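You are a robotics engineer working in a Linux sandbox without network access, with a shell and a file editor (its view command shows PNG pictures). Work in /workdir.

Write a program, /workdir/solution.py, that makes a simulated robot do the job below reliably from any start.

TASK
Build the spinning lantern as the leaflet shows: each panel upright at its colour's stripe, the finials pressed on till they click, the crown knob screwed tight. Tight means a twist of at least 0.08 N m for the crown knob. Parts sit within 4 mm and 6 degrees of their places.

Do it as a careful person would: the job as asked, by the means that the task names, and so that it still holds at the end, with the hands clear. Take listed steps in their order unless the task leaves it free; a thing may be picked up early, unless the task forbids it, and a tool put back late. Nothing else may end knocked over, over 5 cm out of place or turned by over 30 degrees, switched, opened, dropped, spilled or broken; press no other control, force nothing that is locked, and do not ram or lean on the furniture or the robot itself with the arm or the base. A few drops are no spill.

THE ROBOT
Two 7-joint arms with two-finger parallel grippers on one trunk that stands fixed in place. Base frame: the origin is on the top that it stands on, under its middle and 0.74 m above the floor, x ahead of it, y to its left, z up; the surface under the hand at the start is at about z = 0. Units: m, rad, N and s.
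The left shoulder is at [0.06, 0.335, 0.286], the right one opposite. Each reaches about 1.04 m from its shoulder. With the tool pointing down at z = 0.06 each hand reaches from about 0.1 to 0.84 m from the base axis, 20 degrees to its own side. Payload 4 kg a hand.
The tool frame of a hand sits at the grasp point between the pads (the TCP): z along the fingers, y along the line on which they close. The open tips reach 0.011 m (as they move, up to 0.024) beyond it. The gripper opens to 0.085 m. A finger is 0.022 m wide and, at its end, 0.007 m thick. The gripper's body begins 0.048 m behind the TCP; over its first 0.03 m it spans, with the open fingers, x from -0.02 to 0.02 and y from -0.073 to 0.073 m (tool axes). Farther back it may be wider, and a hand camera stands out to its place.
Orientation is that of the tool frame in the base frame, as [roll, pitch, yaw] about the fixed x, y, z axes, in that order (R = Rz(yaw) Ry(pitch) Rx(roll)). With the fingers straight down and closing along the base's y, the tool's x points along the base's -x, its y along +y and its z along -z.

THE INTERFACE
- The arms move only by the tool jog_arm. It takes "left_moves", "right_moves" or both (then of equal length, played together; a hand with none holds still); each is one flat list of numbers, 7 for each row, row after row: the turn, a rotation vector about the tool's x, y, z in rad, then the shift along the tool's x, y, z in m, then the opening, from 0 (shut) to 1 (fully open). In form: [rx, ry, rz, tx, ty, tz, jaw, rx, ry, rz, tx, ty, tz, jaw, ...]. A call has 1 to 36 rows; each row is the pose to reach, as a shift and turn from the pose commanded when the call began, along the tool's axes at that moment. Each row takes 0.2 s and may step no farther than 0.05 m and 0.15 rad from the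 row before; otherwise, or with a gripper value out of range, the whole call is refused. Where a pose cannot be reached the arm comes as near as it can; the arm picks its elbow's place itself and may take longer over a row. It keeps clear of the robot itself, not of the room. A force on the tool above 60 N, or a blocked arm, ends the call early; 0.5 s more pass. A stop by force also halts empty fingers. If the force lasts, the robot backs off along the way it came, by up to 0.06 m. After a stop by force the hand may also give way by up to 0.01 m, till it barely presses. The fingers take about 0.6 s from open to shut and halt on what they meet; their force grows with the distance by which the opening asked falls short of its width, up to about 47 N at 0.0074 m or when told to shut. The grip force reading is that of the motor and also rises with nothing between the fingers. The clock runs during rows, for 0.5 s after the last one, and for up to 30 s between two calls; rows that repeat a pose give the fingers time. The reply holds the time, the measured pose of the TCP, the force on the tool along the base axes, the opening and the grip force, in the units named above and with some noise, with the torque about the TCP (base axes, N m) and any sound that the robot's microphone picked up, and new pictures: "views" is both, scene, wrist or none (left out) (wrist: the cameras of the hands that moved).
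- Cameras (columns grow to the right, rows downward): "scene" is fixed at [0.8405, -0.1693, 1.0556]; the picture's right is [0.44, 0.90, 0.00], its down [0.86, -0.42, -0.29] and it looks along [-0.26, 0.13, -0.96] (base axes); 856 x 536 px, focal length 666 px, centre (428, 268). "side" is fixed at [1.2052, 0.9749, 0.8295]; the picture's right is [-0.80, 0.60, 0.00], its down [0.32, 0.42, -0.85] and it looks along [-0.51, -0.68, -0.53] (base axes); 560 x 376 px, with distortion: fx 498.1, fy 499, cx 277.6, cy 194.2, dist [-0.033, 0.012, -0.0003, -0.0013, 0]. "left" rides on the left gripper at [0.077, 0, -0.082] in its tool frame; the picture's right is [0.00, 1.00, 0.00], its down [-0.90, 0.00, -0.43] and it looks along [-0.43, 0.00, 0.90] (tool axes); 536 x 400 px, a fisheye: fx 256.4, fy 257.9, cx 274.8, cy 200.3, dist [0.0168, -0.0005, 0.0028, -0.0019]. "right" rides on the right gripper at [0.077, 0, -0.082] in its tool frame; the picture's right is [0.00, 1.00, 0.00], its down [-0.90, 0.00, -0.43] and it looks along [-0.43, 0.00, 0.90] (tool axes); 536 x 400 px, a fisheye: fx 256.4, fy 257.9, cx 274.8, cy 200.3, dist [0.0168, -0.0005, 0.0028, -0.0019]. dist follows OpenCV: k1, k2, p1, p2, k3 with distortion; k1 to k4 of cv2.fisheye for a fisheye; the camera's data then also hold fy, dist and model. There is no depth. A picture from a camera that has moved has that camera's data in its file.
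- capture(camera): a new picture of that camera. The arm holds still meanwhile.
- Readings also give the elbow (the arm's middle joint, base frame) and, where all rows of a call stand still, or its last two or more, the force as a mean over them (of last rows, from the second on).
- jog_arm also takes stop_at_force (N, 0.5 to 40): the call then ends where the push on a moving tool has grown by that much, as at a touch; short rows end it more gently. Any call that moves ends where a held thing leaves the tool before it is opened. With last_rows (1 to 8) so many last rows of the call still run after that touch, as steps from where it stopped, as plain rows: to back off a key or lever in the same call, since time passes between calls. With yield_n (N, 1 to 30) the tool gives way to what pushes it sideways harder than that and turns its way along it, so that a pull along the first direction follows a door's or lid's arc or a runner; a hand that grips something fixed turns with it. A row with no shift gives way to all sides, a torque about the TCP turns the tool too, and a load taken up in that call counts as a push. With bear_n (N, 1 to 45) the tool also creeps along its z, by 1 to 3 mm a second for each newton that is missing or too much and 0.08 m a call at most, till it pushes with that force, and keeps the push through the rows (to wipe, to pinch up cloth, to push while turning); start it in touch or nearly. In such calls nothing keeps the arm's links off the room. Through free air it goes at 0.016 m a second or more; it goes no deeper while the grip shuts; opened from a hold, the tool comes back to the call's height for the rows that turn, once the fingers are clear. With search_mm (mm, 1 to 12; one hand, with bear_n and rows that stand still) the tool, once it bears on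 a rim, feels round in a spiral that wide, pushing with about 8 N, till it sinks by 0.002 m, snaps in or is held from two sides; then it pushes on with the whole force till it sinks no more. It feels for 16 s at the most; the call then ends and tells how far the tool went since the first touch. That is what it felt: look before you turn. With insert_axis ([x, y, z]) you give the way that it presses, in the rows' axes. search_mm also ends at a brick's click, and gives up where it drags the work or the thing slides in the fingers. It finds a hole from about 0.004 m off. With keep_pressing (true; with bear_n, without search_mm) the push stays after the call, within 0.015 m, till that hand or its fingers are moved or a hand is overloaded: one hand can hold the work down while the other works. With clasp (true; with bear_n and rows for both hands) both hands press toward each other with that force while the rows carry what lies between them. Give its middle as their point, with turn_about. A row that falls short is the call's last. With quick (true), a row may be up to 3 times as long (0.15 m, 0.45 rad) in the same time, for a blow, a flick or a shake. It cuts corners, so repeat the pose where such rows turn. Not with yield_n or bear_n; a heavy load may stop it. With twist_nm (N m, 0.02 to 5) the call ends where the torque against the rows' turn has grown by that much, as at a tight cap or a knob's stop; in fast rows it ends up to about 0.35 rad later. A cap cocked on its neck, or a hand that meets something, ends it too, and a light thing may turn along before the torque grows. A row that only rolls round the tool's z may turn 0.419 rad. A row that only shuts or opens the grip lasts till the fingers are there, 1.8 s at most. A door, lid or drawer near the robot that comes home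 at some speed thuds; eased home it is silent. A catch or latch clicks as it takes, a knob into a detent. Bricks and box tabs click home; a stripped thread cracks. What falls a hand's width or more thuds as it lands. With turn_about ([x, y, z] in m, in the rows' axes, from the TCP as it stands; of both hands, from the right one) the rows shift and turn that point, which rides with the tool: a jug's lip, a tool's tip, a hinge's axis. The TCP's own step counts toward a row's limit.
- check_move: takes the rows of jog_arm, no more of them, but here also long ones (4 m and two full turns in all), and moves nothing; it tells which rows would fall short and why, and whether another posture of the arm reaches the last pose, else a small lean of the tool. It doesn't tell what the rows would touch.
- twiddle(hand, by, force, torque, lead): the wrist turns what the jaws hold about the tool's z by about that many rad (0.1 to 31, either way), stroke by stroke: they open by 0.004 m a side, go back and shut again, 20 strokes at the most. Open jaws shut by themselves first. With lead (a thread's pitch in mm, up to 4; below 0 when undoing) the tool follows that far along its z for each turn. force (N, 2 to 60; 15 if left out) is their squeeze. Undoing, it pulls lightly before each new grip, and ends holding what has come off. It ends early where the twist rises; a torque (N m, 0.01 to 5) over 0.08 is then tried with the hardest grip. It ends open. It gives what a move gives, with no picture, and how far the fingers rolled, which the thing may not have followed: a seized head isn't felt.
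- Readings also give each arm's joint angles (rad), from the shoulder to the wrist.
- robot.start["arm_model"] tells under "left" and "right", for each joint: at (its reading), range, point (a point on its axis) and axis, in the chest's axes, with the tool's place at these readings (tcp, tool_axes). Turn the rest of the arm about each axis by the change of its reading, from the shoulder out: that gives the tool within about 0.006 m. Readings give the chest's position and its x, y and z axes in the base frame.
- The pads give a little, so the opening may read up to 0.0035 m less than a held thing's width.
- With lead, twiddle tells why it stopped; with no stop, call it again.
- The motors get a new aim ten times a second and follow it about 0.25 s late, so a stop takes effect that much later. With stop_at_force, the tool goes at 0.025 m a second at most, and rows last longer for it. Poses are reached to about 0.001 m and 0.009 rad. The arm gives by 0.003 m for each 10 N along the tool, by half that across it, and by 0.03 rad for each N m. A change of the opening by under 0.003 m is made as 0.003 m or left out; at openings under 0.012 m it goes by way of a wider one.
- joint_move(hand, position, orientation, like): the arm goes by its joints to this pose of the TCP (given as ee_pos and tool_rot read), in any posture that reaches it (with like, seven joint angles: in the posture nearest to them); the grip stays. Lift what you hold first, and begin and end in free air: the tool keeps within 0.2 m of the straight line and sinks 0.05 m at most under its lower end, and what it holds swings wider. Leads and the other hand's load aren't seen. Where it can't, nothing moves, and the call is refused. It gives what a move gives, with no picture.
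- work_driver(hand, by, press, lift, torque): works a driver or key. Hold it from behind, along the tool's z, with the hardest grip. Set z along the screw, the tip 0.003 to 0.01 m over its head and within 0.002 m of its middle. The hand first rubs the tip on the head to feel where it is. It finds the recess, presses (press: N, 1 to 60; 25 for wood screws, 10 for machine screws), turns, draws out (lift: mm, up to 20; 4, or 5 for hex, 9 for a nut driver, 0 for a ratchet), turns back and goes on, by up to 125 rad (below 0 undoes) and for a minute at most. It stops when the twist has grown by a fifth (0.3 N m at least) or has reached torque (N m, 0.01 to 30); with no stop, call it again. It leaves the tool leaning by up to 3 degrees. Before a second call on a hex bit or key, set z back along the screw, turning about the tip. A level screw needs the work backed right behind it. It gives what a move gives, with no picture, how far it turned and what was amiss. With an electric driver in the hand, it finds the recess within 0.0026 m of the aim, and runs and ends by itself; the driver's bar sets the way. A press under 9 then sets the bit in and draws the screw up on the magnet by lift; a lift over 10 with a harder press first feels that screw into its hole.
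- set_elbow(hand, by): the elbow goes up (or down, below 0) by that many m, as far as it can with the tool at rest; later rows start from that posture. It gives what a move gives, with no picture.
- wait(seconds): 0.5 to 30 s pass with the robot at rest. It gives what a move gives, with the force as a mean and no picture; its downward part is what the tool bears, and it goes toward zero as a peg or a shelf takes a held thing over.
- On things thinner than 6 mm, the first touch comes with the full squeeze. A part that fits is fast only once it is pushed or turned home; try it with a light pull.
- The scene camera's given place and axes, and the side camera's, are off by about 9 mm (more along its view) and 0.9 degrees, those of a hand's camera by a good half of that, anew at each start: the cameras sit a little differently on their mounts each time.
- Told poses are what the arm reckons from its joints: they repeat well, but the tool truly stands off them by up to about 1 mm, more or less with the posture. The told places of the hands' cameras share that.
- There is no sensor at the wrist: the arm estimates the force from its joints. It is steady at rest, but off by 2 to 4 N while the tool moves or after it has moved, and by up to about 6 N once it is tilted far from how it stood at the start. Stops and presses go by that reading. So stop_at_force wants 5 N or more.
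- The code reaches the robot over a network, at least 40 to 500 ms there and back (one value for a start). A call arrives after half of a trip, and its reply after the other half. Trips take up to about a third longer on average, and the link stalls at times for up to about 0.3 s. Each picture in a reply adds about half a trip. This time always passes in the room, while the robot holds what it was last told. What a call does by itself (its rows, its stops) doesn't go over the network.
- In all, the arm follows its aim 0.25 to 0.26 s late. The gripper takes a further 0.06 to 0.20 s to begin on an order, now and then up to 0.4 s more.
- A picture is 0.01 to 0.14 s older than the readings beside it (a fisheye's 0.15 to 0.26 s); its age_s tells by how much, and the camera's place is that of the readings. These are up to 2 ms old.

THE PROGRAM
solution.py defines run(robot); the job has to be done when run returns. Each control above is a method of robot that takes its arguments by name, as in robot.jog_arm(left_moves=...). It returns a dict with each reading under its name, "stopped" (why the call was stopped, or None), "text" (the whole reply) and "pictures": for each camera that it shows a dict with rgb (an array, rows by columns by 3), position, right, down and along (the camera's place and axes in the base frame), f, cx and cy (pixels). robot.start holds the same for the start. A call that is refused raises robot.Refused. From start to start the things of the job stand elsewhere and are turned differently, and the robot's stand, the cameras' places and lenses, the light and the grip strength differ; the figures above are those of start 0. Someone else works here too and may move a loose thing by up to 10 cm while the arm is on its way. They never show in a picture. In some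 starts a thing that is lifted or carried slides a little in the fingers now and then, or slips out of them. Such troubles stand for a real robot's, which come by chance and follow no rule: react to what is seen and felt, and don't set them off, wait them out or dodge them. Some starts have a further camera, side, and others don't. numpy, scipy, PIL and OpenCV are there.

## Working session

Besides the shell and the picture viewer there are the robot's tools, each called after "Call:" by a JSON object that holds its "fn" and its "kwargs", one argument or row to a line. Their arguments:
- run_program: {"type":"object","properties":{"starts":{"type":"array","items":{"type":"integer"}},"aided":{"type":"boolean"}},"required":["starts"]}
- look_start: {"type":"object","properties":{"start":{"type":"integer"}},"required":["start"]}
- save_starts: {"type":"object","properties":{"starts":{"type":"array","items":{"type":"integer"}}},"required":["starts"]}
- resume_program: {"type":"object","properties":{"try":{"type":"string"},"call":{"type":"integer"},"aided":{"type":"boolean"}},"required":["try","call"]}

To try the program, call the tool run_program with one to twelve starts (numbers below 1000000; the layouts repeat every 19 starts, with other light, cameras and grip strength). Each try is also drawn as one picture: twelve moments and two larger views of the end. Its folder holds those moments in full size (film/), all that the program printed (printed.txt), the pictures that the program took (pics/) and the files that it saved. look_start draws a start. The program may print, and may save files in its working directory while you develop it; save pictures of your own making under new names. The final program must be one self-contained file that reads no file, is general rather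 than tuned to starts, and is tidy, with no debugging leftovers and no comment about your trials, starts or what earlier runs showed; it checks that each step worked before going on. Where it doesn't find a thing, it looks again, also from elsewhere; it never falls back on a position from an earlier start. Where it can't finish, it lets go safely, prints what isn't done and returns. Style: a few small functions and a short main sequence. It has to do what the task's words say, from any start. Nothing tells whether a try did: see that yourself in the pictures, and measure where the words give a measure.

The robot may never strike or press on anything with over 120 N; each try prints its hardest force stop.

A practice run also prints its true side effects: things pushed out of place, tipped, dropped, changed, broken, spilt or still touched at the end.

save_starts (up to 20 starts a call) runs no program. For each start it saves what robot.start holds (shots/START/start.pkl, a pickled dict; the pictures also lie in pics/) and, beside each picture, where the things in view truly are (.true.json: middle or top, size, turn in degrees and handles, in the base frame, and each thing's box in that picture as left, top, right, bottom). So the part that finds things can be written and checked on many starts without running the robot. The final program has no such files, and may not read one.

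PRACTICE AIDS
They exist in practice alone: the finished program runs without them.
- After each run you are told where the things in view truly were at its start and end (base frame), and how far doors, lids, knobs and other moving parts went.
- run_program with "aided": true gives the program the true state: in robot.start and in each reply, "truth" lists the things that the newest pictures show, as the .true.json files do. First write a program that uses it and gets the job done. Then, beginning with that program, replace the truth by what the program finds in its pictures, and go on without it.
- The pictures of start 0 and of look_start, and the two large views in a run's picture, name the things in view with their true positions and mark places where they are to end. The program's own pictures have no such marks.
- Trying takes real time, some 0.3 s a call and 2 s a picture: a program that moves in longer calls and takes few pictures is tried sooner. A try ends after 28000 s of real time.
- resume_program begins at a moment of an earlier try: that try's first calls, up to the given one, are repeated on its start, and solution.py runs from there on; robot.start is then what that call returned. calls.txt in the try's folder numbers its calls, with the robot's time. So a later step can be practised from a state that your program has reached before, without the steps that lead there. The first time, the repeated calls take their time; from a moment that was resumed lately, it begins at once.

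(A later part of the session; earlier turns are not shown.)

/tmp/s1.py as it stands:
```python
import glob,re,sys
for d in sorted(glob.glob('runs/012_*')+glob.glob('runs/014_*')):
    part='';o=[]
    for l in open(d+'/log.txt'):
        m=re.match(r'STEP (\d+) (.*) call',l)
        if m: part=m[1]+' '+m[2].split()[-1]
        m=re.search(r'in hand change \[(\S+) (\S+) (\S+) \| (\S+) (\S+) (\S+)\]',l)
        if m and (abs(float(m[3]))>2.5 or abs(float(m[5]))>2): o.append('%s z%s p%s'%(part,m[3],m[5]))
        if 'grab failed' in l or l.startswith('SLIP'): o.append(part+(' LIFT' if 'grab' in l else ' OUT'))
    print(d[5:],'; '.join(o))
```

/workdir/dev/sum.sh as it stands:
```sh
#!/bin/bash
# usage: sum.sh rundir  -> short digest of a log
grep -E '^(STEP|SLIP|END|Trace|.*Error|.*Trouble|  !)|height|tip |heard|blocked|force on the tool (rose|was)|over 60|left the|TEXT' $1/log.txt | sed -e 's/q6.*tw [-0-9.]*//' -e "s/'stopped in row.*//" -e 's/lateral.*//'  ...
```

Call:
{"fn": "run_program", "kwargs": {
  "starts": [46,47,48,49,50,51,52,53,54,55,58,59]
}}

```text
start 46: the program ran to its end; ended at 858 s after 478 calls; force stops 0; side effects: none; picture: runs/016_start46/film.png
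truly, at the start (base frame, m): lantern plinth middle [0.513, 0.113, 0.013], turned -86.0 degrees; battery tea light middle [0.678, -0.061, 0.019], turned -95.0 degrees; battery tea light middle [0.69, -0.174, 0.019], turned -96.0 degrees; lantern spindle middle [0.565, 0.27, 0.068], turned 90.0 degrees; picture drum middle [0.644, 0.002, 0.02], turned 96.0 degrees; vane wheel middle [0.523, -0.085, 0.018], turned 88.0 degrees; grooved post middle [0.669, 0.27, 0.082], turned 90.0 degrees; grooved post middle [0.617, 0.27, 0.082], turned 90.0 degrees; grooved post middle [0.513, 0.27, 0.082], turned 90.0 degrees; grooved post middle [0.461, 0.27, 0.082], turned 90.0 degrees; red lantern panel middle [0.65, -0.225, 0.061], turned 90.0 degrees; yellow lantern panel middle [0.592, -0.225, 0.061], turned 90.0 degrees; green lantern panel middle [0.534, -0.225, 0.061], turned 90.0 degrees; blue lantern panel middle [0.476, -0.225, 0.061], turned 90.0 degrees; roof frame middle [0.488, 0.456, 0.023], turned 19.0 degrees; corner finial middle [0.652, 0.332, 0.016], turned 1.0 degrees
truly, at the end (base frame, m): lantern plinth middle [0.513, 0.113, 0.013], turned -86.0 degrees; battery tea light middle [0.515, 0.085, 0.029], turned -78.0 degrees; battery tea light middle [0.512, 0.14, 0.029], turned 93.0 degrees; lantern spindle middle [0.513, 0.112, 0.068], turned 32.0 degrees; picture drum middle [0.514, 0.112, 0.091], turned 96.0 degrees; vane wheel middle [0.513, 0.113, 0.121], turned 71.0 degrees; grooved post middle [0.455, 0.164, 0.081], turned 94.0 degrees; grooved post middle [0.572, 0.061, 0.081], turned 94.0 degrees; grooved post middle [0.565, 0.171, 0.081], turned 93.0 degrees; grooved post middle [0.462, 0.054, 0.081], turned 94.0 degrees; red lantern panel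 middle [0.498, -0.006, 0.02], turned -169.0 degrees; yellow lantern panel middle [0.517, 0.058, 0.079], turned 3.0 degrees; green lantern panel middle [0.568, 0.116, 0.079], turned -87.0 degrees; blue lantern panel middle [0.51, 0.168, 0.079], turned -176.0 degrees; roof frame middle [0.488, 0.456, 0.023], turned 19.0 degrees; corner finial middle [0.652, 0.328, 0.016], turned -90.0 degrees
Not done: no red panel was found

start 47: the program ran to its end; ended at 1257 s after 499 calls; force stops 0; side effects: none; picture: runs/016_start47/film.png
truly, at the start (base frame, m): lantern plinth middle [0.503, 0.075, 0.013], turned -84.0 degrees; battery tea light middle [0.683, -0.069, 0.019], turned -29.0 degrees; battery tea light middle [0.706, -0.256, 0.015], turned -27.0 degrees; lantern spindle middle [0.565, 0.27, 0.068], turned 90.0 degrees; picture drum middle [0.614, -0.062, 0.028], turned -177.0 degrees; vane wheel middle [0.487, -0.09, 0.018], turned 90.0 degrees; grooved post middle [0.669, 0.27, 0.082], turned 90.0 degrees; grooved post middle [0.617, 0.27, 0.082], turned 90.0 degrees; grooved post middle [0.513, 0.27, 0.082], turned 90.0 degrees; grooved post middle [0.461, 0.27, 0.082], turned 90.0 degrees; red lantern panel middle [0.65, -0.225, 0.061], turned 90.0 degrees; yellow lantern panel middle [0.592, -0.225, 0.061], turned 90.0 degrees; green lantern panel middle [0.534, -0.225, 0.061], turned 90.0 degrees; blue lantern panel middle [0.476, -0.225, 0.061], turned 90.0 degrees; roof frame middle [0.455, 0.416, 0.023], turned -100.0 degrees; corner finial middle [0.663, 0.318, 0.016], turned -44.0 degrees
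truly, at the end (base frame, m): lantern plinth middle [0.503, 0.075, 0.013], turned -84.0 degrees; battery tea light middle [0.506, 0.047, 0.029], turned -7.0 degrees; battery tea light middle [0.5, 0.103, 0.029], turned 24.0 degrees; lantern spindle middle [0.503, 0.075, 0.068], turned 32.0 degrees; picture drum middle [0.503, 0.075, 0.091], turned -174.0 degrees; vane wheel middle [0.503, 0.076, 0.121], turned 57.0 degrees; grooved post middle [0.442, 0.123, 0.081], turned 7.0 degrees; grooved post middle [0.564, 0.026, 0.081], turned 98.0 degrees; grooved post middle [0.552, 0.136, 0.081], turned 97.0 degrees; grooved post middle [0.455, 0.014, 0.081], turned 7.0 degrees; red lantern panel middle [0.448, 0.069, 0.079], turned 96.0 degrees; yellow lantern panel middle [0.509, 0.02, 0.079], turned 6.0 degrees; green lantern panel middle [0.558, 0.081, 0.079], turned -84.0 degrees; blue lantern panel middle [0.496, 0.13, 0.079], turned -173.0 degrees; roof frame middle [0.504, 0.074, 0.151], turned -173.0 degrees; corner finial middle [0.442, 0.123, 0.153], turned 88.0 degrees

start 48: the program ran to its end; ended at 1169 s after 438 calls; force stops 0; side effects: none; picture: runs/016_start48/film.png
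truly, at the start (base frame, m): lantern plinth middle [0.552, 0.107, 0.013], turned -82.0 degrees; battery tea light middle [0.712, -0.179, 0.014], turned 100.0 degrees; battery tea light middle [0.665, -0.058, 0.019], turned 90.0 degrees; lantern spindle middle [0.556, 0.269, 0.068], turned 93.0 degrees; picture drum middle [0.587, -0.09, 0.028], turned 90.0 degrees; vane wheel middle [0.482, -0.052, 0.018], turned -124.0 degrees; grooved post middle [0.66, 0.275, 0.082], turned 93.0 degrees; grooved post middle [0.608, 0.272, 0.082], turned 93.0 degrees; grooved post middle [0.504, 0.267, 0.082], turned 93.0 degrees; grooved post middle [0.452, 0.264, 0.082], turned 93.0 degrees; red lantern panel middle [0.65, -0.225, 0.061], turned 90.0 degrees; yellow lantern panel middle [0.592, -0.225, 0.061], turned 90.0 degrees; green lantern panel middle [0.534, -0.225, 0.061], turned 90.0 degrees; blue lantern panel middle [0.476, -0.225, 0.061], turned 90.0 degrees; roof frame middle [0.459, 0.475, 0.023], turned 71.0 degrees; corner finial middle [0.658, 0.335, 0.019], turned 93.0 degrees
truly, at the end (base frame, m): lantern plinth middle [0.552, 0.107, 0.013], turned -82.0 degrees; battery tea light middle [0.549, 0.136, 0.029], turned 173.0 degrees; battery tea light middle [0.555, 0.079, 0.029], turned 98.0 degrees; lantern spindle middle [0.552, 0.107, 0.068], turned 109.0 degrees; picture drum middle [0.552, 0.108, 0.091], turned 167.0 degrees; vane wheel middle [0.552, 0.107, 0.121], turned -165.0 degrees; grooved post middle [0.49, 0.154, 0.081], turned 98.0 degrees; grooved post middle [0.614, 0.06, 0.081], turned 98.0 degrees; grooved post middle [0.505, 0.045, 0.081], turned 98.0 degrees; grooved post middle [0.599, 0.169, 0.081], turned 99.0 degrees; red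 lantern panel middle [0.497, 0.1, 0.079], turned -82.0 degrees; yellow lantern panel middle [0.559, 0.052, 0.079], turned -173.0 degrees; green lantern panel middle [0.606, 0.114, 0.079], turned -83.0 degrees; blue lantern panel middle [0.544, 0.162, 0.079], turned -172.0 degrees; roof frame middle [0.552, 0.107, 0.151], turned 8.0 degrees; corner finial middle [0.599, 0.169, 0.153], turned 68.0 degrees

start 49: the program ran to its end; ended at 1285 s after 582 calls; force stops 0; side effects: none; picture: runs/016_start49/film.png
truly, at the start (base frame, m): lantern plinth middle [0.51, 0.009, 0.013], turned 100.0 degrees; battery tea light middle [0.705, -0.267, 0.016], turned 1.0 degrees; battery tea light middle [0.706, -0.137, 0.015], turned 19.0 degrees; lantern spindle middle [0.556, 0.171, 0.068], turned 88.0 degrees; picture drum middle [0.621, -0.138, 0.028], turned -76.0 degrees; vane wheel middle [0.492, -0.16, 0.018], turned -145.0 degrees; grooved post middle [0.66, 0.168, 0.082], turned 88.0 degrees; grooved post middle [0.608, 0.17, 0.082], turned 88.0 degrees; grooved post middle [0.504, 0.173, 0.082], turned 88.0 degrees; grooved post middle [0.452, 0.174, 0.082], turned 88.0 degrees; red lantern panel middle [0.65, -0.325, 0.061], turned 90.0 degrees; yellow lantern panel middle [0.592, -0.325, 0.061], turned 90.0 degrees; green lantern panel middle [0.534, -0.325, 0.061], turned 90.0 degrees; blue lantern panel middle [0.476, -0.325, 0.061], turned 90.0 degrees; roof frame middle [0.456, 0.361, 0.023], turned 15.0 degrees; corner finial middle [0.624, 0.24, 0.016], turned -129.0 degrees
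truly, at the end (base frame, m): lantern plinth middle [0.51, 0.009, 0.013], turned 99.0 degrees; battery tea light middle [0.514, -0.018, 0.029], turned 95.0 degrees; battery tea light middle [0.505, 0.037, 0.029], turned 95.0 degrees; lantern spindle middle [0.51, 0.009, 0.068], turned 9.0 degrees; picture drum middle [0.51, 0.009, 0.091], turned -57.0 degrees; vane wheel middle [0.51, 0.009, 0.121], turned -131.0 degrees; grooved post middle [0.447, 0.055, 0.081], turned 10.0 degrees; grooved post middle [0.572, -0.037, 0.081], turned 10.0 degrees; grooved post middle [0.464, -0.054, 0.081], turned 9.0 degrees; grooved post middle [0.556, 0.072, 0.081], turned 99.0 degrees; red lantern panel middle [0.564, 0.017, 0.079], turned -82.0 degrees; yellow lantern panel middle [0.502, 0.063, 0.079], turned 8.0 degrees; green lantern panel middle [0.456, 0.001, 0.079], turned 98.0 degrees; blue lantern panel middle [0.517, -0.046, 0.079], turned 8.0 degrees; roof frame middle [0.509, 0.01, 0.151], turned 9.0 degrees; corner finial middle [0.464, -0.054, 0.153], turned 4.0 degrees

start 50: the program ran to its end; ended at 1217 s after 519 calls; force stops 0; side effects: none; picture: runs/016_start50/film.png
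truly, at the start (base frame, m): lantern plinth middle [0.555, 0.077, 0.013], turned 89.0 degrees; battery tea light middle [0.705, -0.122, 0.016], turned -44.0 degrees; battery tea light middle [0.712, -0.243, 0.014], turned 155.0 degrees; lantern spindle middle [0.565, 0.216, 0.068], turned 92.0 degrees; picture drum middle [0.627, -0.059, 0.025], turned -104.0 degrees; vane wheel middle [0.478, -0.103, 0.018], turned -52.0 degrees; grooved post middle [0.669, 0.22, 0.082], turned 92.0 degrees; grooved post middle [0.617, 0.218, 0.082], turned 92.0 degrees; grooved post middle [0.513, 0.214, 0.082], turned 92.0 degrees; grooved post middle [0.461, 0.212, 0.082], turned 92.0 degrees; red lantern panel middle [0.65, -0.275, 0.061], turned 90.0 degrees; yellow lantern panel middle [0.592, -0.275, 0.061], turned 90.0 degrees; green lantern panel middle [0.534, -0.275, 0.061], turned 90.0 degrees; blue lantern panel middle [0.476, -0.275, 0.061], turned 90.0 degrees; roof frame middle [0.461, 0.394, 0.023], turned -168.0 degrees; corner finial middle [0.643, 0.259, 0.016], turned 60.0 degrees
truly, at the end (base frame, m): lantern plinth middle [0.555, 0.077, 0.013], turned 89.0 degrees; battery tea light middle [0.555, 0.05, 0.029], turned 50.0 degrees; battery tea light middle [0.556, 0.105, 0.029], turned -140.0 degrees; lantern spindle middle [0.555, 0.076, 0.068], turned 23.0 degrees; picture drum middle [0.554, 0.076, 0.091], turned -148.0 degrees; vane wheel middle [0.555, 0.076, 0.121], turned -32.0 degrees; grooved post middle [0.609, 0.021, 0.081], turned 90.0 degrees; grooved post middle [0.5, 0.133, 0.081], turned 89.0 degrees; grooved post middle [0.499, 0.023, 0.081], turned 90.0 degrees; grooved post middle [0.611, 0.131, 0.081], turned 89.0 degrees;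 red lantern panel middle [0.61, 0.077, 0.079], turned -91.0 degrees; yellow lantern panel middle [0.556, 0.133, 0.079], turned 179.0 degrees; green lantern panel middle [0.5, 0.079, 0.079], turned 89.0 degrees; blue lantern panel middle [0.554, 0.021, 0.079], turned 179.0 degrees; roof frame middle [0.555, 0.078, 0.151], turned 179.0 degrees; corner finial middle [0.5, 0.133, 0.153], turned 85.0 degrees

start 51: the program ran to its end; ended at 206 s after 105 calls; force stops 0; side effects: ln light1 is still touched; picture: runs/016_start51/film.png
truly, at the start (base frame, m): lantern plinth middle [0.568, 0.111, 0.013], turned 165.0 degrees; battery tea light middle [0.705, -0.277, 0.016], turned -13.0 degrees; battery tea light middle [0.705, -0.21, 0.016], turned 71.0 degrees; lantern spindle middle [0.565, 0.27, 0.068], turned 90.0 degrees; picture drum middle [0.632, -0.064, 0.028], turned 90.0 degrees; vane wheel middle [0.487, -0.09, 0.018], turned 90.0 degrees; grooved post middle [0.669, 0.27, 0.082], turned 90.0 degrees; grooved post middle [0.617, 0.27, 0.082], turned 90.0 degrees; grooved post middle [0.513, 0.27, 0.082], turned 90.0 degrees; grooved post middle [0.461, 0.27, 0.082], turned 90.0 degrees; red lantern panel middle [0.65, -0.225, 0.061], turned 90.0 degrees; yellow lantern panel middle [0.592, -0.225, 0.061], turned 90.0 degrees; green lantern panel middle [0.534, -0.225, 0.061], turned 90.0 degrees; blue lantern panel middle [0.476, -0.225, 0.061], turned 90.0 degrees; roof frame middle [0.456, 0.472, 0.023], turned -159.0 degrees; corner finial middle [0.67, 0.33, 0.019], turned 90.0 degrees
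truly, at the end (base frame, m): lantern plinth middle [0.568, 0.111, 0.013], turned 165.0 degrees; battery tea light middle [0.541, 0.118, 0.029], turned 19.0 degrees; battery tea light middle [0.351, -0.361, 0.336], turned -169.0 degrees; lantern spindle middle [0.565, 0.27, 0.068], turned 90.0 degrees; picture drum middle [0.573, -0.137, 0.028], turned 85.0 degrees; vane wheel middle [0.487, -0.09, 0.018], turned 90.0 degrees; grooved post middle [0.669, 0.27, 0.082], turned 90.0 degrees; grooved post middle [0.617, 0.27, 0.082], turned 90.0 degrees; grooved post middle [0.513, 0.27, 0.082], turned 90.0 degrees; grooved post middle [0.461, 0.27, 0.082], turned 90.0 degrees; red lantern panel middle [0.65, -0.225, 0.061], turned 90.0 degrees; yellow lantern panel middle [0.592, -0.225, 0.061], turned 90.0 degrees; green lantern panel middle [0.534, -0.225, 0.061], turned 90.0 degrees; blue lantern panel middle [0.476, -0.225, 0.061], turned 90.0 degrees; roof frame middle [0.456, 0.472, 0.023], turned -159.0 degrees; corner finial middle [0.67, 0.33, 0.019], turned 90.0 degrees
Not done: the right arm's way is blocked

start 52: the program ran to its end; ended at 1143 s after 429 calls; force stops 0; side effects: none; picture: runs/016_start52/film.png
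truly, at the start (base frame, m): lantern plinth middle [0.546, 0.014, 0.013], turned -7.0 degrees; battery tea light middle [0.693, -0.232, 0.019], turned -177.0 degrees; battery tea light middle [0.703, -0.17, 0.019], turned 43.0 degrees; lantern spindle middle [0.557, 0.168, 0.068], turned 88.0 degrees; picture drum middle [0.612, -0.173, 0.028], turned -177.0 degrees; vane wheel middle [0.513, -0.144, 0.018], turned -165.0 degrees; grooved post middle [0.661, 0.165, 0.082], turned 88.0 degrees; grooved post middle [0.609, 0.166, 0.082], turned 88.0 degrees; grooved post middle [0.505, 0.169, 0.082], turned 88.0 degrees; grooved post middle [0.453, 0.171, 0.082], turned 88.0 degrees; red lantern panel middle [0.683, -0.32, 0.061], turned 89.0 degrees; yellow lantern panel middle [0.625, -0.319, 0.061], turned 89.0 degrees; green lantern panel middle [0.567, -0.318, 0.061], turned 89.0 degrees; blue lantern panel middle [0.509, -0.316, 0.061], turned 89.0 degrees; roof frame middle [0.48, 0.359, 0.023], turned -144.0 degrees; corner finial middle [0.664, 0.225, 0.019], turned 88.0 degrees
truly, at the end (base frame, m): lantern plinth middle [0.546, 0.014, 0.013], turned -7.0 degrees; battery tea light middle [0.519, 0.018, 0.029], turned -76.0 degrees; battery tea light middle [0.574, 0.011, 0.029], turned 45.0 degrees; lantern spindle middle [0.546, 0.015, 0.068], turned 90.0 degrees; picture drum middle [0.546, 0.015, 0.091], turned -157.0 degrees; vane wheel middle [0.546, 0.015, 0.121], turned -163.0 degrees; grooved post middle [0.593, -0.047, 0.081], turned 84.0 degrees; grooved post middle [0.607, 0.062, 0.081], turned 82.0 degrees; grooved post middle [0.498, 0.075, 0.081], turned 83.0 degrees; grooved post middle [0.484, -0.034, 0.081], turned 83.0 degrees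; red lantern panel middle [0.539, -0.041, 0.079], turned 173.0 degrees; yellow lantern panel middle [0.6, 0.007, 0.079], turned -97.0 degrees; green lantern panel middle [0.553, 0.069, 0.079], turned 173.0 degrees; blue lantern panel middle [0.49, 0.02, 0.079], turned 83.0 degrees; roof frame middle [0.546, 0.014, 0.151], turned 174.0 degrees; corner finial middle [0.484, -0.034, 0.153], turned 70.0 degrees

start 53: the program ran to its end; ended at 1349 s after 537 calls; force stops 0; side effects: none; picture: runs/016_start53/film.png
truly, at the start (base frame, m): lantern plinth middle [0.57, 0.019, 0.013], turned 165.0 degrees; battery tea light middle [0.695, -0.384, 0.015], turned 20.0 degrees; battery tea light middle [0.67, -0.186, 0.019], turned 22.0 degrees; lantern spindle middle [0.552, 0.168, 0.068], turned 88.0 degrees; picture drum middle [0.594, -0.136, 0.028], turned -138.0 degrees; vane wheel middle [0.495, -0.141, 0.018], turned 162.0 degrees; grooved post middle [0.656, 0.164, 0.082], turned 88.0 degrees; grooved post middle [0.604, 0.166, 0.082], turned 88.0 degrees; grooved post middle [0.5, 0.169, 0.082], turned 88.0 degrees; grooved post middle [0.448, 0.171, 0.082], turned 88.0 degrees; red lantern panel middle [0.642, -0.325, 0.061], turned 87.0 degrees; yellow lantern panel middle [0.584, -0.322, 0.061], turned 87.0 degrees; green lantern panel middle [0.526, -0.319, 0.061], turned 87.0 degrees; blue lantern panel middle [0.468, -0.316, 0.061], turned 87.0 degrees; roof frame middle [0.51, 0.364, 0.023], turned 70.0 degrees; corner finial middle [0.659, 0.224, 0.019], turned 88.0 degrees
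truly, at the end (base frame, m): lantern plinth middle [0.57, 0.019, 0.013], turned 165.0 degrees; battery tea light middle [0.598, 0.012, 0.029], turned -8.0 degrees; battery tea light middle [0.543, 0.026, 0.029], turned 33.0 degrees; lantern spindle middle [0.57, 0.018, 0.068], turned -147.0 degrees; picture drum middle [0.569, 0.018, 0.091], turned -137.0 degrees; vane wheel middle [0.57, 0.018, 0.121], turned -178.0 degrees; grooved post middle [0.637, 0.058, 0.081], turned 77.0 degrees; grooved post middle [0.609, -0.048, 0.081], turned 77.0 degrees; grooved post middle [0.53, 0.086, 0.081], turned 76.0 degrees; grooved post middle [0.503, -0.02, 0.081], turned 75.0 degrees; red lantern panel middle [0.584, 0.072, 0.079], turned 165.0 degrees; yellow lantern panel middle [0.517, 0.033, 0.079], turned 75.0 degrees; green lantern panel middle [0.555, -0.034, 0.079], turned -15.0 degrees; blue lantern panel middle [0.623, 0.005, 0.079], turned -105.0 degrees; roof frame middle [0.57, 0.02, 0.151], turned -15.0 degrees; corner finial middle [0.609, -0.048, 0.153], turned 76.0 degrees

start 54: the program ran to its end; ended at 1251 s after 448 calls; force stops 0; side effects: none; picture: runs/016_start54/film.png
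truly, at the start (base frame, m): lantern plinth middle [0.499, 0.002, 0.013], turned 103.0 degrees; battery tea light middle [0.648, -0.403, 0.011], turned -113.0 degrees; battery tea light middle [0.705, -0.23, 0.015], turned -89.0 degrees; lantern spindle middle [0.563, 0.162, 0.068], turned 89.0 degrees; picture drum middle [0.582, -0.141, 0.028], turned -16.0 degrees; vane wheel middle [0.486, -0.153, 0.018], turned 159.0 degrees; grooved post middle [0.667, 0.16, 0.082], turned 89.0 degrees; grooved post middle [0.615, 0.161, 0.082], turned 89.0 degrees; grooved post middle [0.511, 0.163, 0.082], turned 89.0 degrees; grooved post middle [0.459, 0.165, 0.082], turned 89.0 degrees; red lantern panel middle [0.648, -0.318, 0.061], turned 89.0 degrees; yellow lantern panel middle [0.59, -0.318, 0.061], turned 89.0 degrees; green lantern panel middle [0.532, -0.317, 0.061], turned 89.0 degrees; blue lantern panel middle [0.474, -0.316, 0.061], turned 89.0 degrees; roof frame middle [0.483, 0.337, 0.023], turned 104.0 degrees; corner finial middle [0.656, 0.224, 0.016], turned -94.0 degrees
truly, at the end (base frame, m): lantern plinth middle [0.499, 0.002, 0.013], turned 103.0 degrees; battery tea light middle [0.506, -0.025, 0.029], turned 35.0 degrees; battery tea light middle [0.494, 0.029, 0.029], turned -96.0 degrees; lantern spindle middle [0.499, 0.002, 0.068], turned 93.0 degrees; picture drum middle [0.499, 0.003, 0.091], turned 84.0 degrees; vane wheel middle [0.499, 0.003, 0.121], turned -177.0 degrees; grooved post middle [0.565, -0.039, 0.081], turned 14.0 degrees; grooved post middle [0.434, 0.044, 0.081], turned 13.0 degrees; grooved post middle [0.458, -0.064, 0.081], turned 13.0 degrees; grooved post middle [0.541, 0.068, 0.081], turned 103.0 degrees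; red lantern panel middle [0.553, 0.014, 0.079], turned -78.0 degrees; yellow lantern panel middle [0.487, 0.056, 0.079], turned -168.0 degrees; green lantern panel middle [0.445, -0.009, 0.079], turned 102.0 degrees; blue lantern panel middle [0.511, -0.052, 0.079], turned 13.0 degrees; roof frame middle [0.499, 0.002, 0.151], turned 103.0 degrees; corner finial middle [0.541, 0.068, 0.153], turned 77.0 degrees

start 55: the program ran to its end; ended at 1085 s after 483 calls; force stops 0; side effects: none; picture: runs/016_start55/film.png
truly, at the start (base frame, m): lantern plinth middle [0.498, -0.002, 0.013], turned 90.0 degrees; battery tea light middle [0.693, -0.253, 0.019], turned -31.0 degrees; battery tea light middle [0.675, -0.162, 0.019], turned 0.0 degrees; lantern spindle middle [0.573, 0.164, 0.068], turned 94.0 degrees; picture drum middle [0.587, -0.19, 0.028], turned 90.0 degrees; vane wheel middle [0.448, -0.142, 0.018], turned -159.0 degrees; grooved post middle [0.676, 0.171, 0.082], turned 94.0 degrees; grooved post middle [0.624, 0.168, 0.082], turned 94.0 degrees; grooved post middle [0.521, 0.161, 0.082], turned 94.0 degrees; grooved post middle [0.469, 0.157, 0.082], turned 94.0 degrees; red lantern panel middle [0.65, -0.325, 0.061], turned 90.0 degrees; yellow lantern panel middle [0.592, -0.325, 0.061], turned 90.0 degrees; green lantern panel middle [0.534, -0.325, 0.061], turned 90.0 degrees; blue lantern panel middle [0.476, -0.325, 0.061], turned 90.0 degrees; roof frame middle [0.486, 0.347, 0.023], turned -73.0 degrees; corner finial middle [0.669, 0.214, 0.016], turned -173.0 degrees
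truly, at the end (base frame, m): lantern plinth middle [0.498, -0.002, 0.013], turned 90.0 degrees; battery tea light middle [0.499, -0.029, 0.029], turned -61.0 degrees; battery tea light middle [0.497, 0.027, 0.029], turned 20.0 degrees; lantern spindle middle [0.498, -0.002, 0.068], turned 5.0 degrees; picture drum middle [0.498, -0.001, 0.091], turned 93.0 degrees; vane wheel middle [0.497, -0.002, 0.121], turned -126.0 degrees; grooved post middle [0.553, -0.056, 0.081], turned 90.0 degrees; grooved post middle [0.442, 0.053, 0.081], turned 90.0 degrees; grooved post middle [0.443, -0.057, 0.081], turned 0.0 degrees; grooved post middle [0.552, 0.054, 0.081], turned 90.0 degrees; red lantern panel middle [0.553, -0.001, 0.079], turned 91.0 degrees; yellow lantern panel middle [0.497, 0.054, 0.079], turned 1.0 degrees; green lantern panel middle [0.443, -0.002, 0.079], turned 91.0 degrees; blue lantern panel middle [0.498, -0.056, 0.079], turned 1.0 degrees; roof frame middle [0.497, -0.001, 0.151], turned -90.0 degrees; corner finial middle [0.677, 0.208, 0.016], turned -82.0 degrees
Not done: the finial could not be picked up

start 58: the program ran to its end; ended at 1175 s after 446 calls; force stops 0; side effects: none; picture: runs/016_start58/film.png
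truly, at the start (base frame, m): lantern plinth middle [0.541, 0.108, 0.013], turned -58.0 degrees; battery tea light middle [0.444, -0.274, 0.016], turned 33.0 degrees; battery tea light middle [0.669, -0.111, 0.019], turned -17.0 degrees; lantern spindle middle [0.565, 0.27, 0.068], turned 90.0 degrees; picture drum middle [0.6, -0.087, 0.028], turned 91.0 degrees; vane wheel middle [0.466, -0.074, 0.018], turned 86.0 degrees; grooved post middle [0.669, 0.27, 0.082], turned 90.0 degrees; grooved post middle [0.617, 0.27, 0.082], turned 90.0 degrees; grooved post middle [0.513, 0.27, 0.082], turned 90.0 degrees; grooved post middle [0.461, 0.27, 0.082], turned 90.0 degrees; red lantern panel middle [0.666, -0.22, 0.061], turned 91.0 degrees; yellow lantern panel middle [0.608, -0.222, 0.061], turned 91.0 degrees; green lantern panel middle [0.55, -0.223, 0.061], turned 91.0 degrees; blue lantern panel middle [0.492, -0.224, 0.061], turned 91.0 degrees; roof frame middle [0.48, 0.479, 0.023], turned -144.0 degrees; corner finial middle [0.67, 0.33, 0.019], turned 90.0 degrees
truly, at the end (base frame, m): lantern plinth middle [0.541, 0.108, 0.013], turned -58.0 degrees; battery tea light middle [0.527, 0.132, 0.029], turned -36.0 degrees; battery tea light middle [0.556, 0.085, 0.029], turned 77.0 degrees; lantern spindle middle [0.544, 0.109, 0.068], turned 46.0 degrees; picture drum middle [0.545, 0.11, 0.091], turned -131.0 degrees; vane wheel middle [0.547, 0.11, 0.121], turned 161.0 degrees; grooved post middle [0.617, 0.091, 0.081], turned 32.0 degrees; grooved post middle [0.524, 0.032, 0.081], turned 32.0 degrees; grooved post middle [0.558, 0.184, 0.081], turned 32.0 degrees; grooved post middle [0.465, 0.125, 0.081], turned 32.0 degrees; red lantern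 panel middle [0.494, 0.079, 0.079], turned 121.0 degrees; yellow lantern panel middle [0.57, 0.061, 0.079], turned -148.0 degrees; green lantern panel middle [0.588, 0.137, 0.079], turned 122.0 degrees; blue lantern panel middle [0.512, 0.155, 0.079], turned -148.0 degrees; roof frame middle [0.541, 0.108, 0.151], turned -148.0 degrees; corner finial middle [0.617, 0.091, 0.153], turned 59.0 degrees

start 59: the program ran to its end; ended at 1169 s after 487 calls; force stops 0; side effects: none; picture: runs/016_start59/film.png
truly, at the start (base frame, m): lantern plinth middle [0.605, 0.013, 0.013], turned 18.0 degrees; battery tea light middle [0.704, -0.327, 0.016], turned -134.0 degrees; battery tea light middle [0.683, -0.226, 0.019], turned 95.0 degrees; lantern spindle middle [0.547, 0.165, 0.068], turned 89.0 degrees; picture drum middle [0.587, -0.19, 0.028], turned 90.0 degrees; vane wheel middle [0.501, -0.176, 0.018], turned 71.0 degrees; grooved post middle [0.651, 0.163, 0.082], turned 89.0 degrees; grooved post middle [0.599, 0.164, 0.082], turned 89.0 degrees; grooved post middle [0.495, 0.166, 0.082], turned 89.0 degrees; grooved post middle [0.443, 0.167, 0.082], turned 89.0 degrees; red lantern panel middle [0.65, -0.325, 0.061], turned 90.0 degrees; yellow lantern panel middle [0.592, -0.325, 0.061], turned 90.0 degrees; green lantern panel middle [0.534, -0.325, 0.061], turned 90.0 degrees; blue lantern panel middle [0.476, -0.325, 0.061], turned 90.0 degrees; roof frame middle [0.468, 0.355, 0.023], turned -79.0 degrees; corner finial middle [0.653, 0.223, 0.019], turned 89.0 degrees
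truly, at the end (base frame, m): lantern plinth middle [0.604, 0.012, 0.013], turned 17.0 degrees; battery tea light middle [0.577, 0.004, 0.029], turned -112.0 degrees; battery tea light middle [0.631, 0.021, 0.029], turned -164.0 degrees; lantern spindle middle [0.604, 0.012, 0.068], turned 28.0 degrees; picture drum middle [0.604, 0.012, 0.091], turned 130.0 degrees; vane wheel middle [0.603, 0.012, 0.121], turned 29.0 degrees; grooved post middle [0.672, -0.024, 0.081], turned 18.0 degrees; grooved post middle [0.567, -0.056, 0.081], turned 19.0 degrees; grooved post middle [0.64, 0.081, 0.081], turned 107.0 degrees; grooved post middle [0.535, 0.049, 0.081], turned 17.0 degrees; red lantern panel middle [0.62, -0.041, 0.079], turned -163.0 degrees; yellow lantern panel middle [0.657, 0.029, 0.079], turned -73.0 degrees; green lantern panel middle [0.588, 0.065, 0.079], turned -163.0 degrees; blue lantern panel middle [0.55, -0.003, 0.079], turned 107.0 degrees; roof frame middle [0.604, 0.013, 0.151], turned 17.0 degrees; corner finial middle [0.567, -0.056, 0.153], turned 64.0 degrees
```

```bash
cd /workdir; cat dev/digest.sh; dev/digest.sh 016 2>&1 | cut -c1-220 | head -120
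```

```text
#!/bin/bash
# usage: digest.sh RUN [width]
for r in /workdir/runs/$(printf %03d $1)_*; do echo "== $(basename $r) $(cat $r/printed.txt | tr '\n' ' ')"; /workdir/dev/sum.sh $r ${2:-150} | grep -vE '^STEP [0-9]+ [a-z ]+ #[0-9]+ \|   height -?[0-2]\.[0-9] ( \|   tip at -?[01]\.[0-9])?$' | grep -vE '^$|^END' | sed -e 's/ *TEXT fingers rolled: \([0-9.]*\) | strokes: [0-9]*/ roll \1/' -e 's/| stopped: the twist at the wrist rose to the torque asked for/TIGHT/' -e 's/ \[[-0-9., ]*\]$//' | awk '/^ +roll/{printf "%s",$0;next}{printf "\n%s",$0}'; echo; done
== 014_start19 

STEP 18 crown knob #412 |   height 4.6 
     ! caught; now height 4.4 |   height 4.7 
     ! caught; now height 4.5 |   height 0.6  roll 15.533 roll 12.566 roll 9.756 TIGHT
   END wall 2276
== 014_start21 

STEP 11 yellow panel #266
         TEXT right hand out of reach, approached as far as the arm can: row 22 (row 22: joint 6 at its end (1 is at the shoulder); short by 0.008 m and 
         TEXT right hand out of reach, approached as far as the arm can: row 1 (row 1: joint 6 at its end (1 is at the shoulder); short by 0.011 m and 0. |   height -1.0  roll 15.708 roll 12.566 roll 9.652 TIGHT
   END wall 2327
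== 014_start23 Not done: no green panel was found 

STEP 9 blue panel #228 |   height 4.2 
     ! caught; now height 1.7
STEP 10 green panel #251
       r #262 play15  t 570.6 p [ 0.4943 -0.097   0.183 ] err [0.0 -0.0 0.0 | 0.0 0.0 -0.0] gap 0.0 37.6 F [-1.6 -1.3 -0.6]  stopped in row 5 (right hand
   SLIP green panel [494.3 -97.0 183.0 | -178.3 22.5 -0.5]
     ! not confirmed
   END wall 1112
== 014_start26 

STEP 3 drum #108
       r #113 play1  t 218.2 p [ 0.5809 -0.1393  0.0499] err [0.0 0.0 0.0 | 0.0 0.0 0.0] gap 0.052 0.1 F [-1.9 -1.   1.1]  stopped in row 1 (right hand):
     ! grab failed |   height -2.4  roll 16.057 roll 12.566 roll 8.779 TIGHT
   END wall 2235
== 014_start29 

STEP 18 crown knob #387
     ! not sighted |   height 0.8  roll 16.057 roll 12.566 roll 8.762 TIGHT
   END wall 2164
== 014_start31 

STEP 3 drum #110 |   height -4.0 
STEP 5 post #146 |   height 17.9 
     ! caught; now height 18.3 |   height 0.5 
STEP 8 post #204 |   height 3.1 
     ! caught; now height 0.5
STEP 14 finial #326
     ! not sighted |   height -1.1  |   tip at 0.3 roll 15.882 roll 12.566 roll 8.762 TIGHT
   END wall 2369
== 014_start33 

STEP 1 tea light #78 |   height 5.9 
     ! caught; now height 5.6 |   height -1.0 
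STEP 2 spindle #99 |   height 18.2 
     ! caught; now height 19.1 |   height -0.1  roll 15.708 roll 12.566 roll 8.762 TIGHT
   END wall 2160
== 014_start34 
 roll 15.708 roll 12.566 roll 8.884 TIGHT
   END wall 2102
== 014_start35 

STEP 5 post #141 |   height 14.1 
     ! caught; now height 13.9 |   height -0.5  roll 16.057 roll 12.566 roll 8.779 TIGHT
   END wall 2247
== 014_start36 Not done: no blue panel was found 

STEP 4 vane wheel #129
       r #135 play5  t 251.5 p [ 0.4493 -0.1422  0.074 ] err [-0.0 -0.0 0.0 | -0.0 -0.0 -0.0] gap 0.0099 0.0 F [-2.4  1.4 -0.3]  stopped in row 5 (right 
     ! grab failed |   height -0.8 
STEP 9 blue panel #221
     ! grab failed
     ! not sighted
   END wall 897
== 014_start37 

STEP 18 crown knob #416
     ! not sighted
       l #449 play33  t 908.5 p [0.5281 0.1948 0.0913] err [0.0 0.0 0.0 | -0.0 0.0 -0.0] gap 0.0188 0.1 F [-0.3  1.2 -0.4]  stopped in row 9 (left hand):
   SLIP crown knob [528.1 194.8 91.3 | -178.4 23.9 -0.0] |   height 0.7  roll 16.057 roll 12.566 roll 8.762 TIGHT
   END wall 2299
== 014_start44 

STEP 12 red panel #269
     ! not sighted |   height -7.4  roll 15.708 roll 12.566 roll 8.762 TIGHT
   END wall 2450
```

```bash
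cd /workdir; sed -i 's/runs\/012_\*.)+glob.glob(.runs\/014_\*.)/runs\/'"'"'+sys.argv[1]+'"'"'_*'"'"')/' /tmp/s1.py; head -3 /tmp/s1.py; python3 /tmp/s1.py 016; cp /tmp/s1.py dev/slides.py
```

```text
import glob,re,sys
for d in sorted(glob.glob('runs/'+sys.argv[1]+'_*')):
    part='';o=[]
016_start46 12 panel OUT; 12 panel LIFT; 12 panel LIFT; 12 panel LIFT; 12 panel LIFT
016_start47 
016_start48 1 light z2.1 p2.2
016_start49 5 post z6.9 p0.9; 9 panel z18.4 p-0.0; 15 finial OUT
016_start50 7 post z23.2 p0.1; 11 panel z1.6 p-3.4; 18 knob LIFT
016_start51 
016_start52 10 panel z1.7 p-4.5; 11 panel z4.6 p-0.6
016_start53 
016_start54 0 light z1.8 p2.4
016_start55 9 panel z1.5 p-2.6; 17 finial LIFT; 17 finial LIFT; 17 finial LIFT; 17 finial LIFT; 17 finial LIFT; 17 finial LIFT; 17 finial LIFT; 17 finial LIFT; 17 finial LIFT; 17 finial LIFT
016_start58 
016_start59 12 panel z2.5 p-5.0; 15 finial OUT
```

```bash
cd /workdir; sed -i 's/printf %03d \$1/printf %03d $((10#$1))/' dev/digest.sh; dev/digest.sh 16 130 2>&1 | grep -v "^ *r #\|^ *l #" | cut -c1-170 | uniq | head -120
```

```text
== 016_start46 Not done: no red panel was found 

STEP 12 red panel #279
   SLIP red panel [520.7 -16.2 159.1 | -168.5 -51.7 -14.8]
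     ! not sighted
     ! grab failed
     ! not sighted
     ! grab failed
     ! not sighted
   END wall 1597
== 016_start47 

STEP 17 finial #404
     ! not sighted |   height 0.4  |   tip at 0.2
STEP 18 crown knob #444
     ! not sighted |   height 4.6 
     ! caught; now height 4.8 |   height 4.7 
     ! caught; now height 4.9 |   height 1.0  roll 16.232 roll 12.566 roll 8.325 TIGHT
   END wall 2664
== 016_start48 

STEP 18 crown knob #394
     ! not sighted |   height -0.2  roll 16.057 roll 15.708 roll 5.62 TIGHT
   END wall 2507
== 016_start49 

STEP 15 finial #337
   SLIP finial [625.2 243.4 83.0 | 165.1 67.0 -6.1]
     ! not sighted
     ! not sighted |   height 1.6  |   tip at 0.4 roll 15.882 roll 12.566 roll 8.762 TIGHT
   END wall 2652
== 016_start50 

STEP 16 finial #348
     ! not sighted |   height 1.3  |   tip at 1.4
STEP 17 finial #399
     ! not sighted |   height 1.4  |   tip at 0.7
STEP 18 crown knob #442
     ! not sighted
     ! grab failed
     ! not sighted
     ! not sighted |   height 1.0  roll 15.882 roll 12.566 roll 9.477 TIGHT
   END wall 2649
== 016_start51 Not done: the right arm's way is blocked 

STEP 1 tea light #80
         TEXT right hand out of reach, approached as far as the arm can: row 5 (row 5: joint 4 at its end (1 is at the shoulder); sho
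         TEXT right hand out of reach, approached as far as the arm can: row 3 (row 3: joint 4 at its end (1 is at the shoulder); sho
   END wall 462
== 016_start52 

STEP 1 tea light #79 |   height 5.6 
     ! caught; now height 5.5 |   height -1.0 
STEP 11 yellow panel #254 |   height 3.9 
     ! caught; now height -0.3 roll 15.708 roll 12.566 roll 8.762 TIGHT
   END wall 2447
== 016_start53 

STEP 3 drum #131 |   height 55.0 
     ! caught; now height 54.9 |   height -1.0 
STEP 18 crown knob #417 |   height 3.6 
     ! caught; now height 3.7 |   height 3.5 
     ! caught; now height 3.7 |   height 3.8 
     ! caught; now height 3.9 |   height 3.3 
     ! caught; now height 3.4 |   height 3.8 
     ! caught; now height 3.8 |   height 3.3 
     ! caught; now height 3.3
     ! put back |   height 4.1 
     ! caught; now height 4.0 |   height 3.9 
     ! caught; now height 4.0 |   height 4.4 
     ! caught; now height 4.4 |   height 4.0 
     ! caught; now height 4.0 |   height 4.2 
     ! caught; now height 4.1 |   height 0.4  roll 15.708 roll 12.566 roll 8.762 TIGHT
   END wall 2985
== 016_start54 

STEP 16 finial #353
     ! not sighted |   height 0.2  |   tip at 0.4 roll 16.057 roll 12.392 roll 8.762 TIGHT
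   END wall 2576
== 016_start55 Not done: the finial could not be picked up 

STEP 0 tea light #65 |   height 4.9 
     ! caught; now height 5.1 |   height -1.3 
STEP 17 finial #415
     ! grab failed
   END wall 1987
== 016_start58 

STEP 2 spindle #91 |   height 18.4 
     ! caught; now height 18.0 |   height 0.4 
STEP 3 drum #118
     ! not sighted |   height -3.7  roll 15.882 roll 12.566 roll 8.866 TIGHT
   END wall 2543
== 016_start59 

STEP 11 yellow panel #261
         TEXT right hand out of reach, approached as far as the arm can: row 1 (row 1: joint 6 at its end (1 is at the shoulder); sho
         TEXT right hand out of reach, approached as far as the arm can: row 1 (row 1: joint 6 at its end (1 is at the shoulder); sho |   height -0.2 
STEP 12 red panel #284 |   height 10.3 
     ! caught; now height 8.1 |   height -1.0 
STEP 15 finial #350
   SLIP finial [598.0 119.2 170.2 | -176.3 35.4 -0.5] |   height 1.4  |   tip at 0.3 roll 15.708 roll 12.566 roll 9.442 TIGHT
   END wall 2661
```

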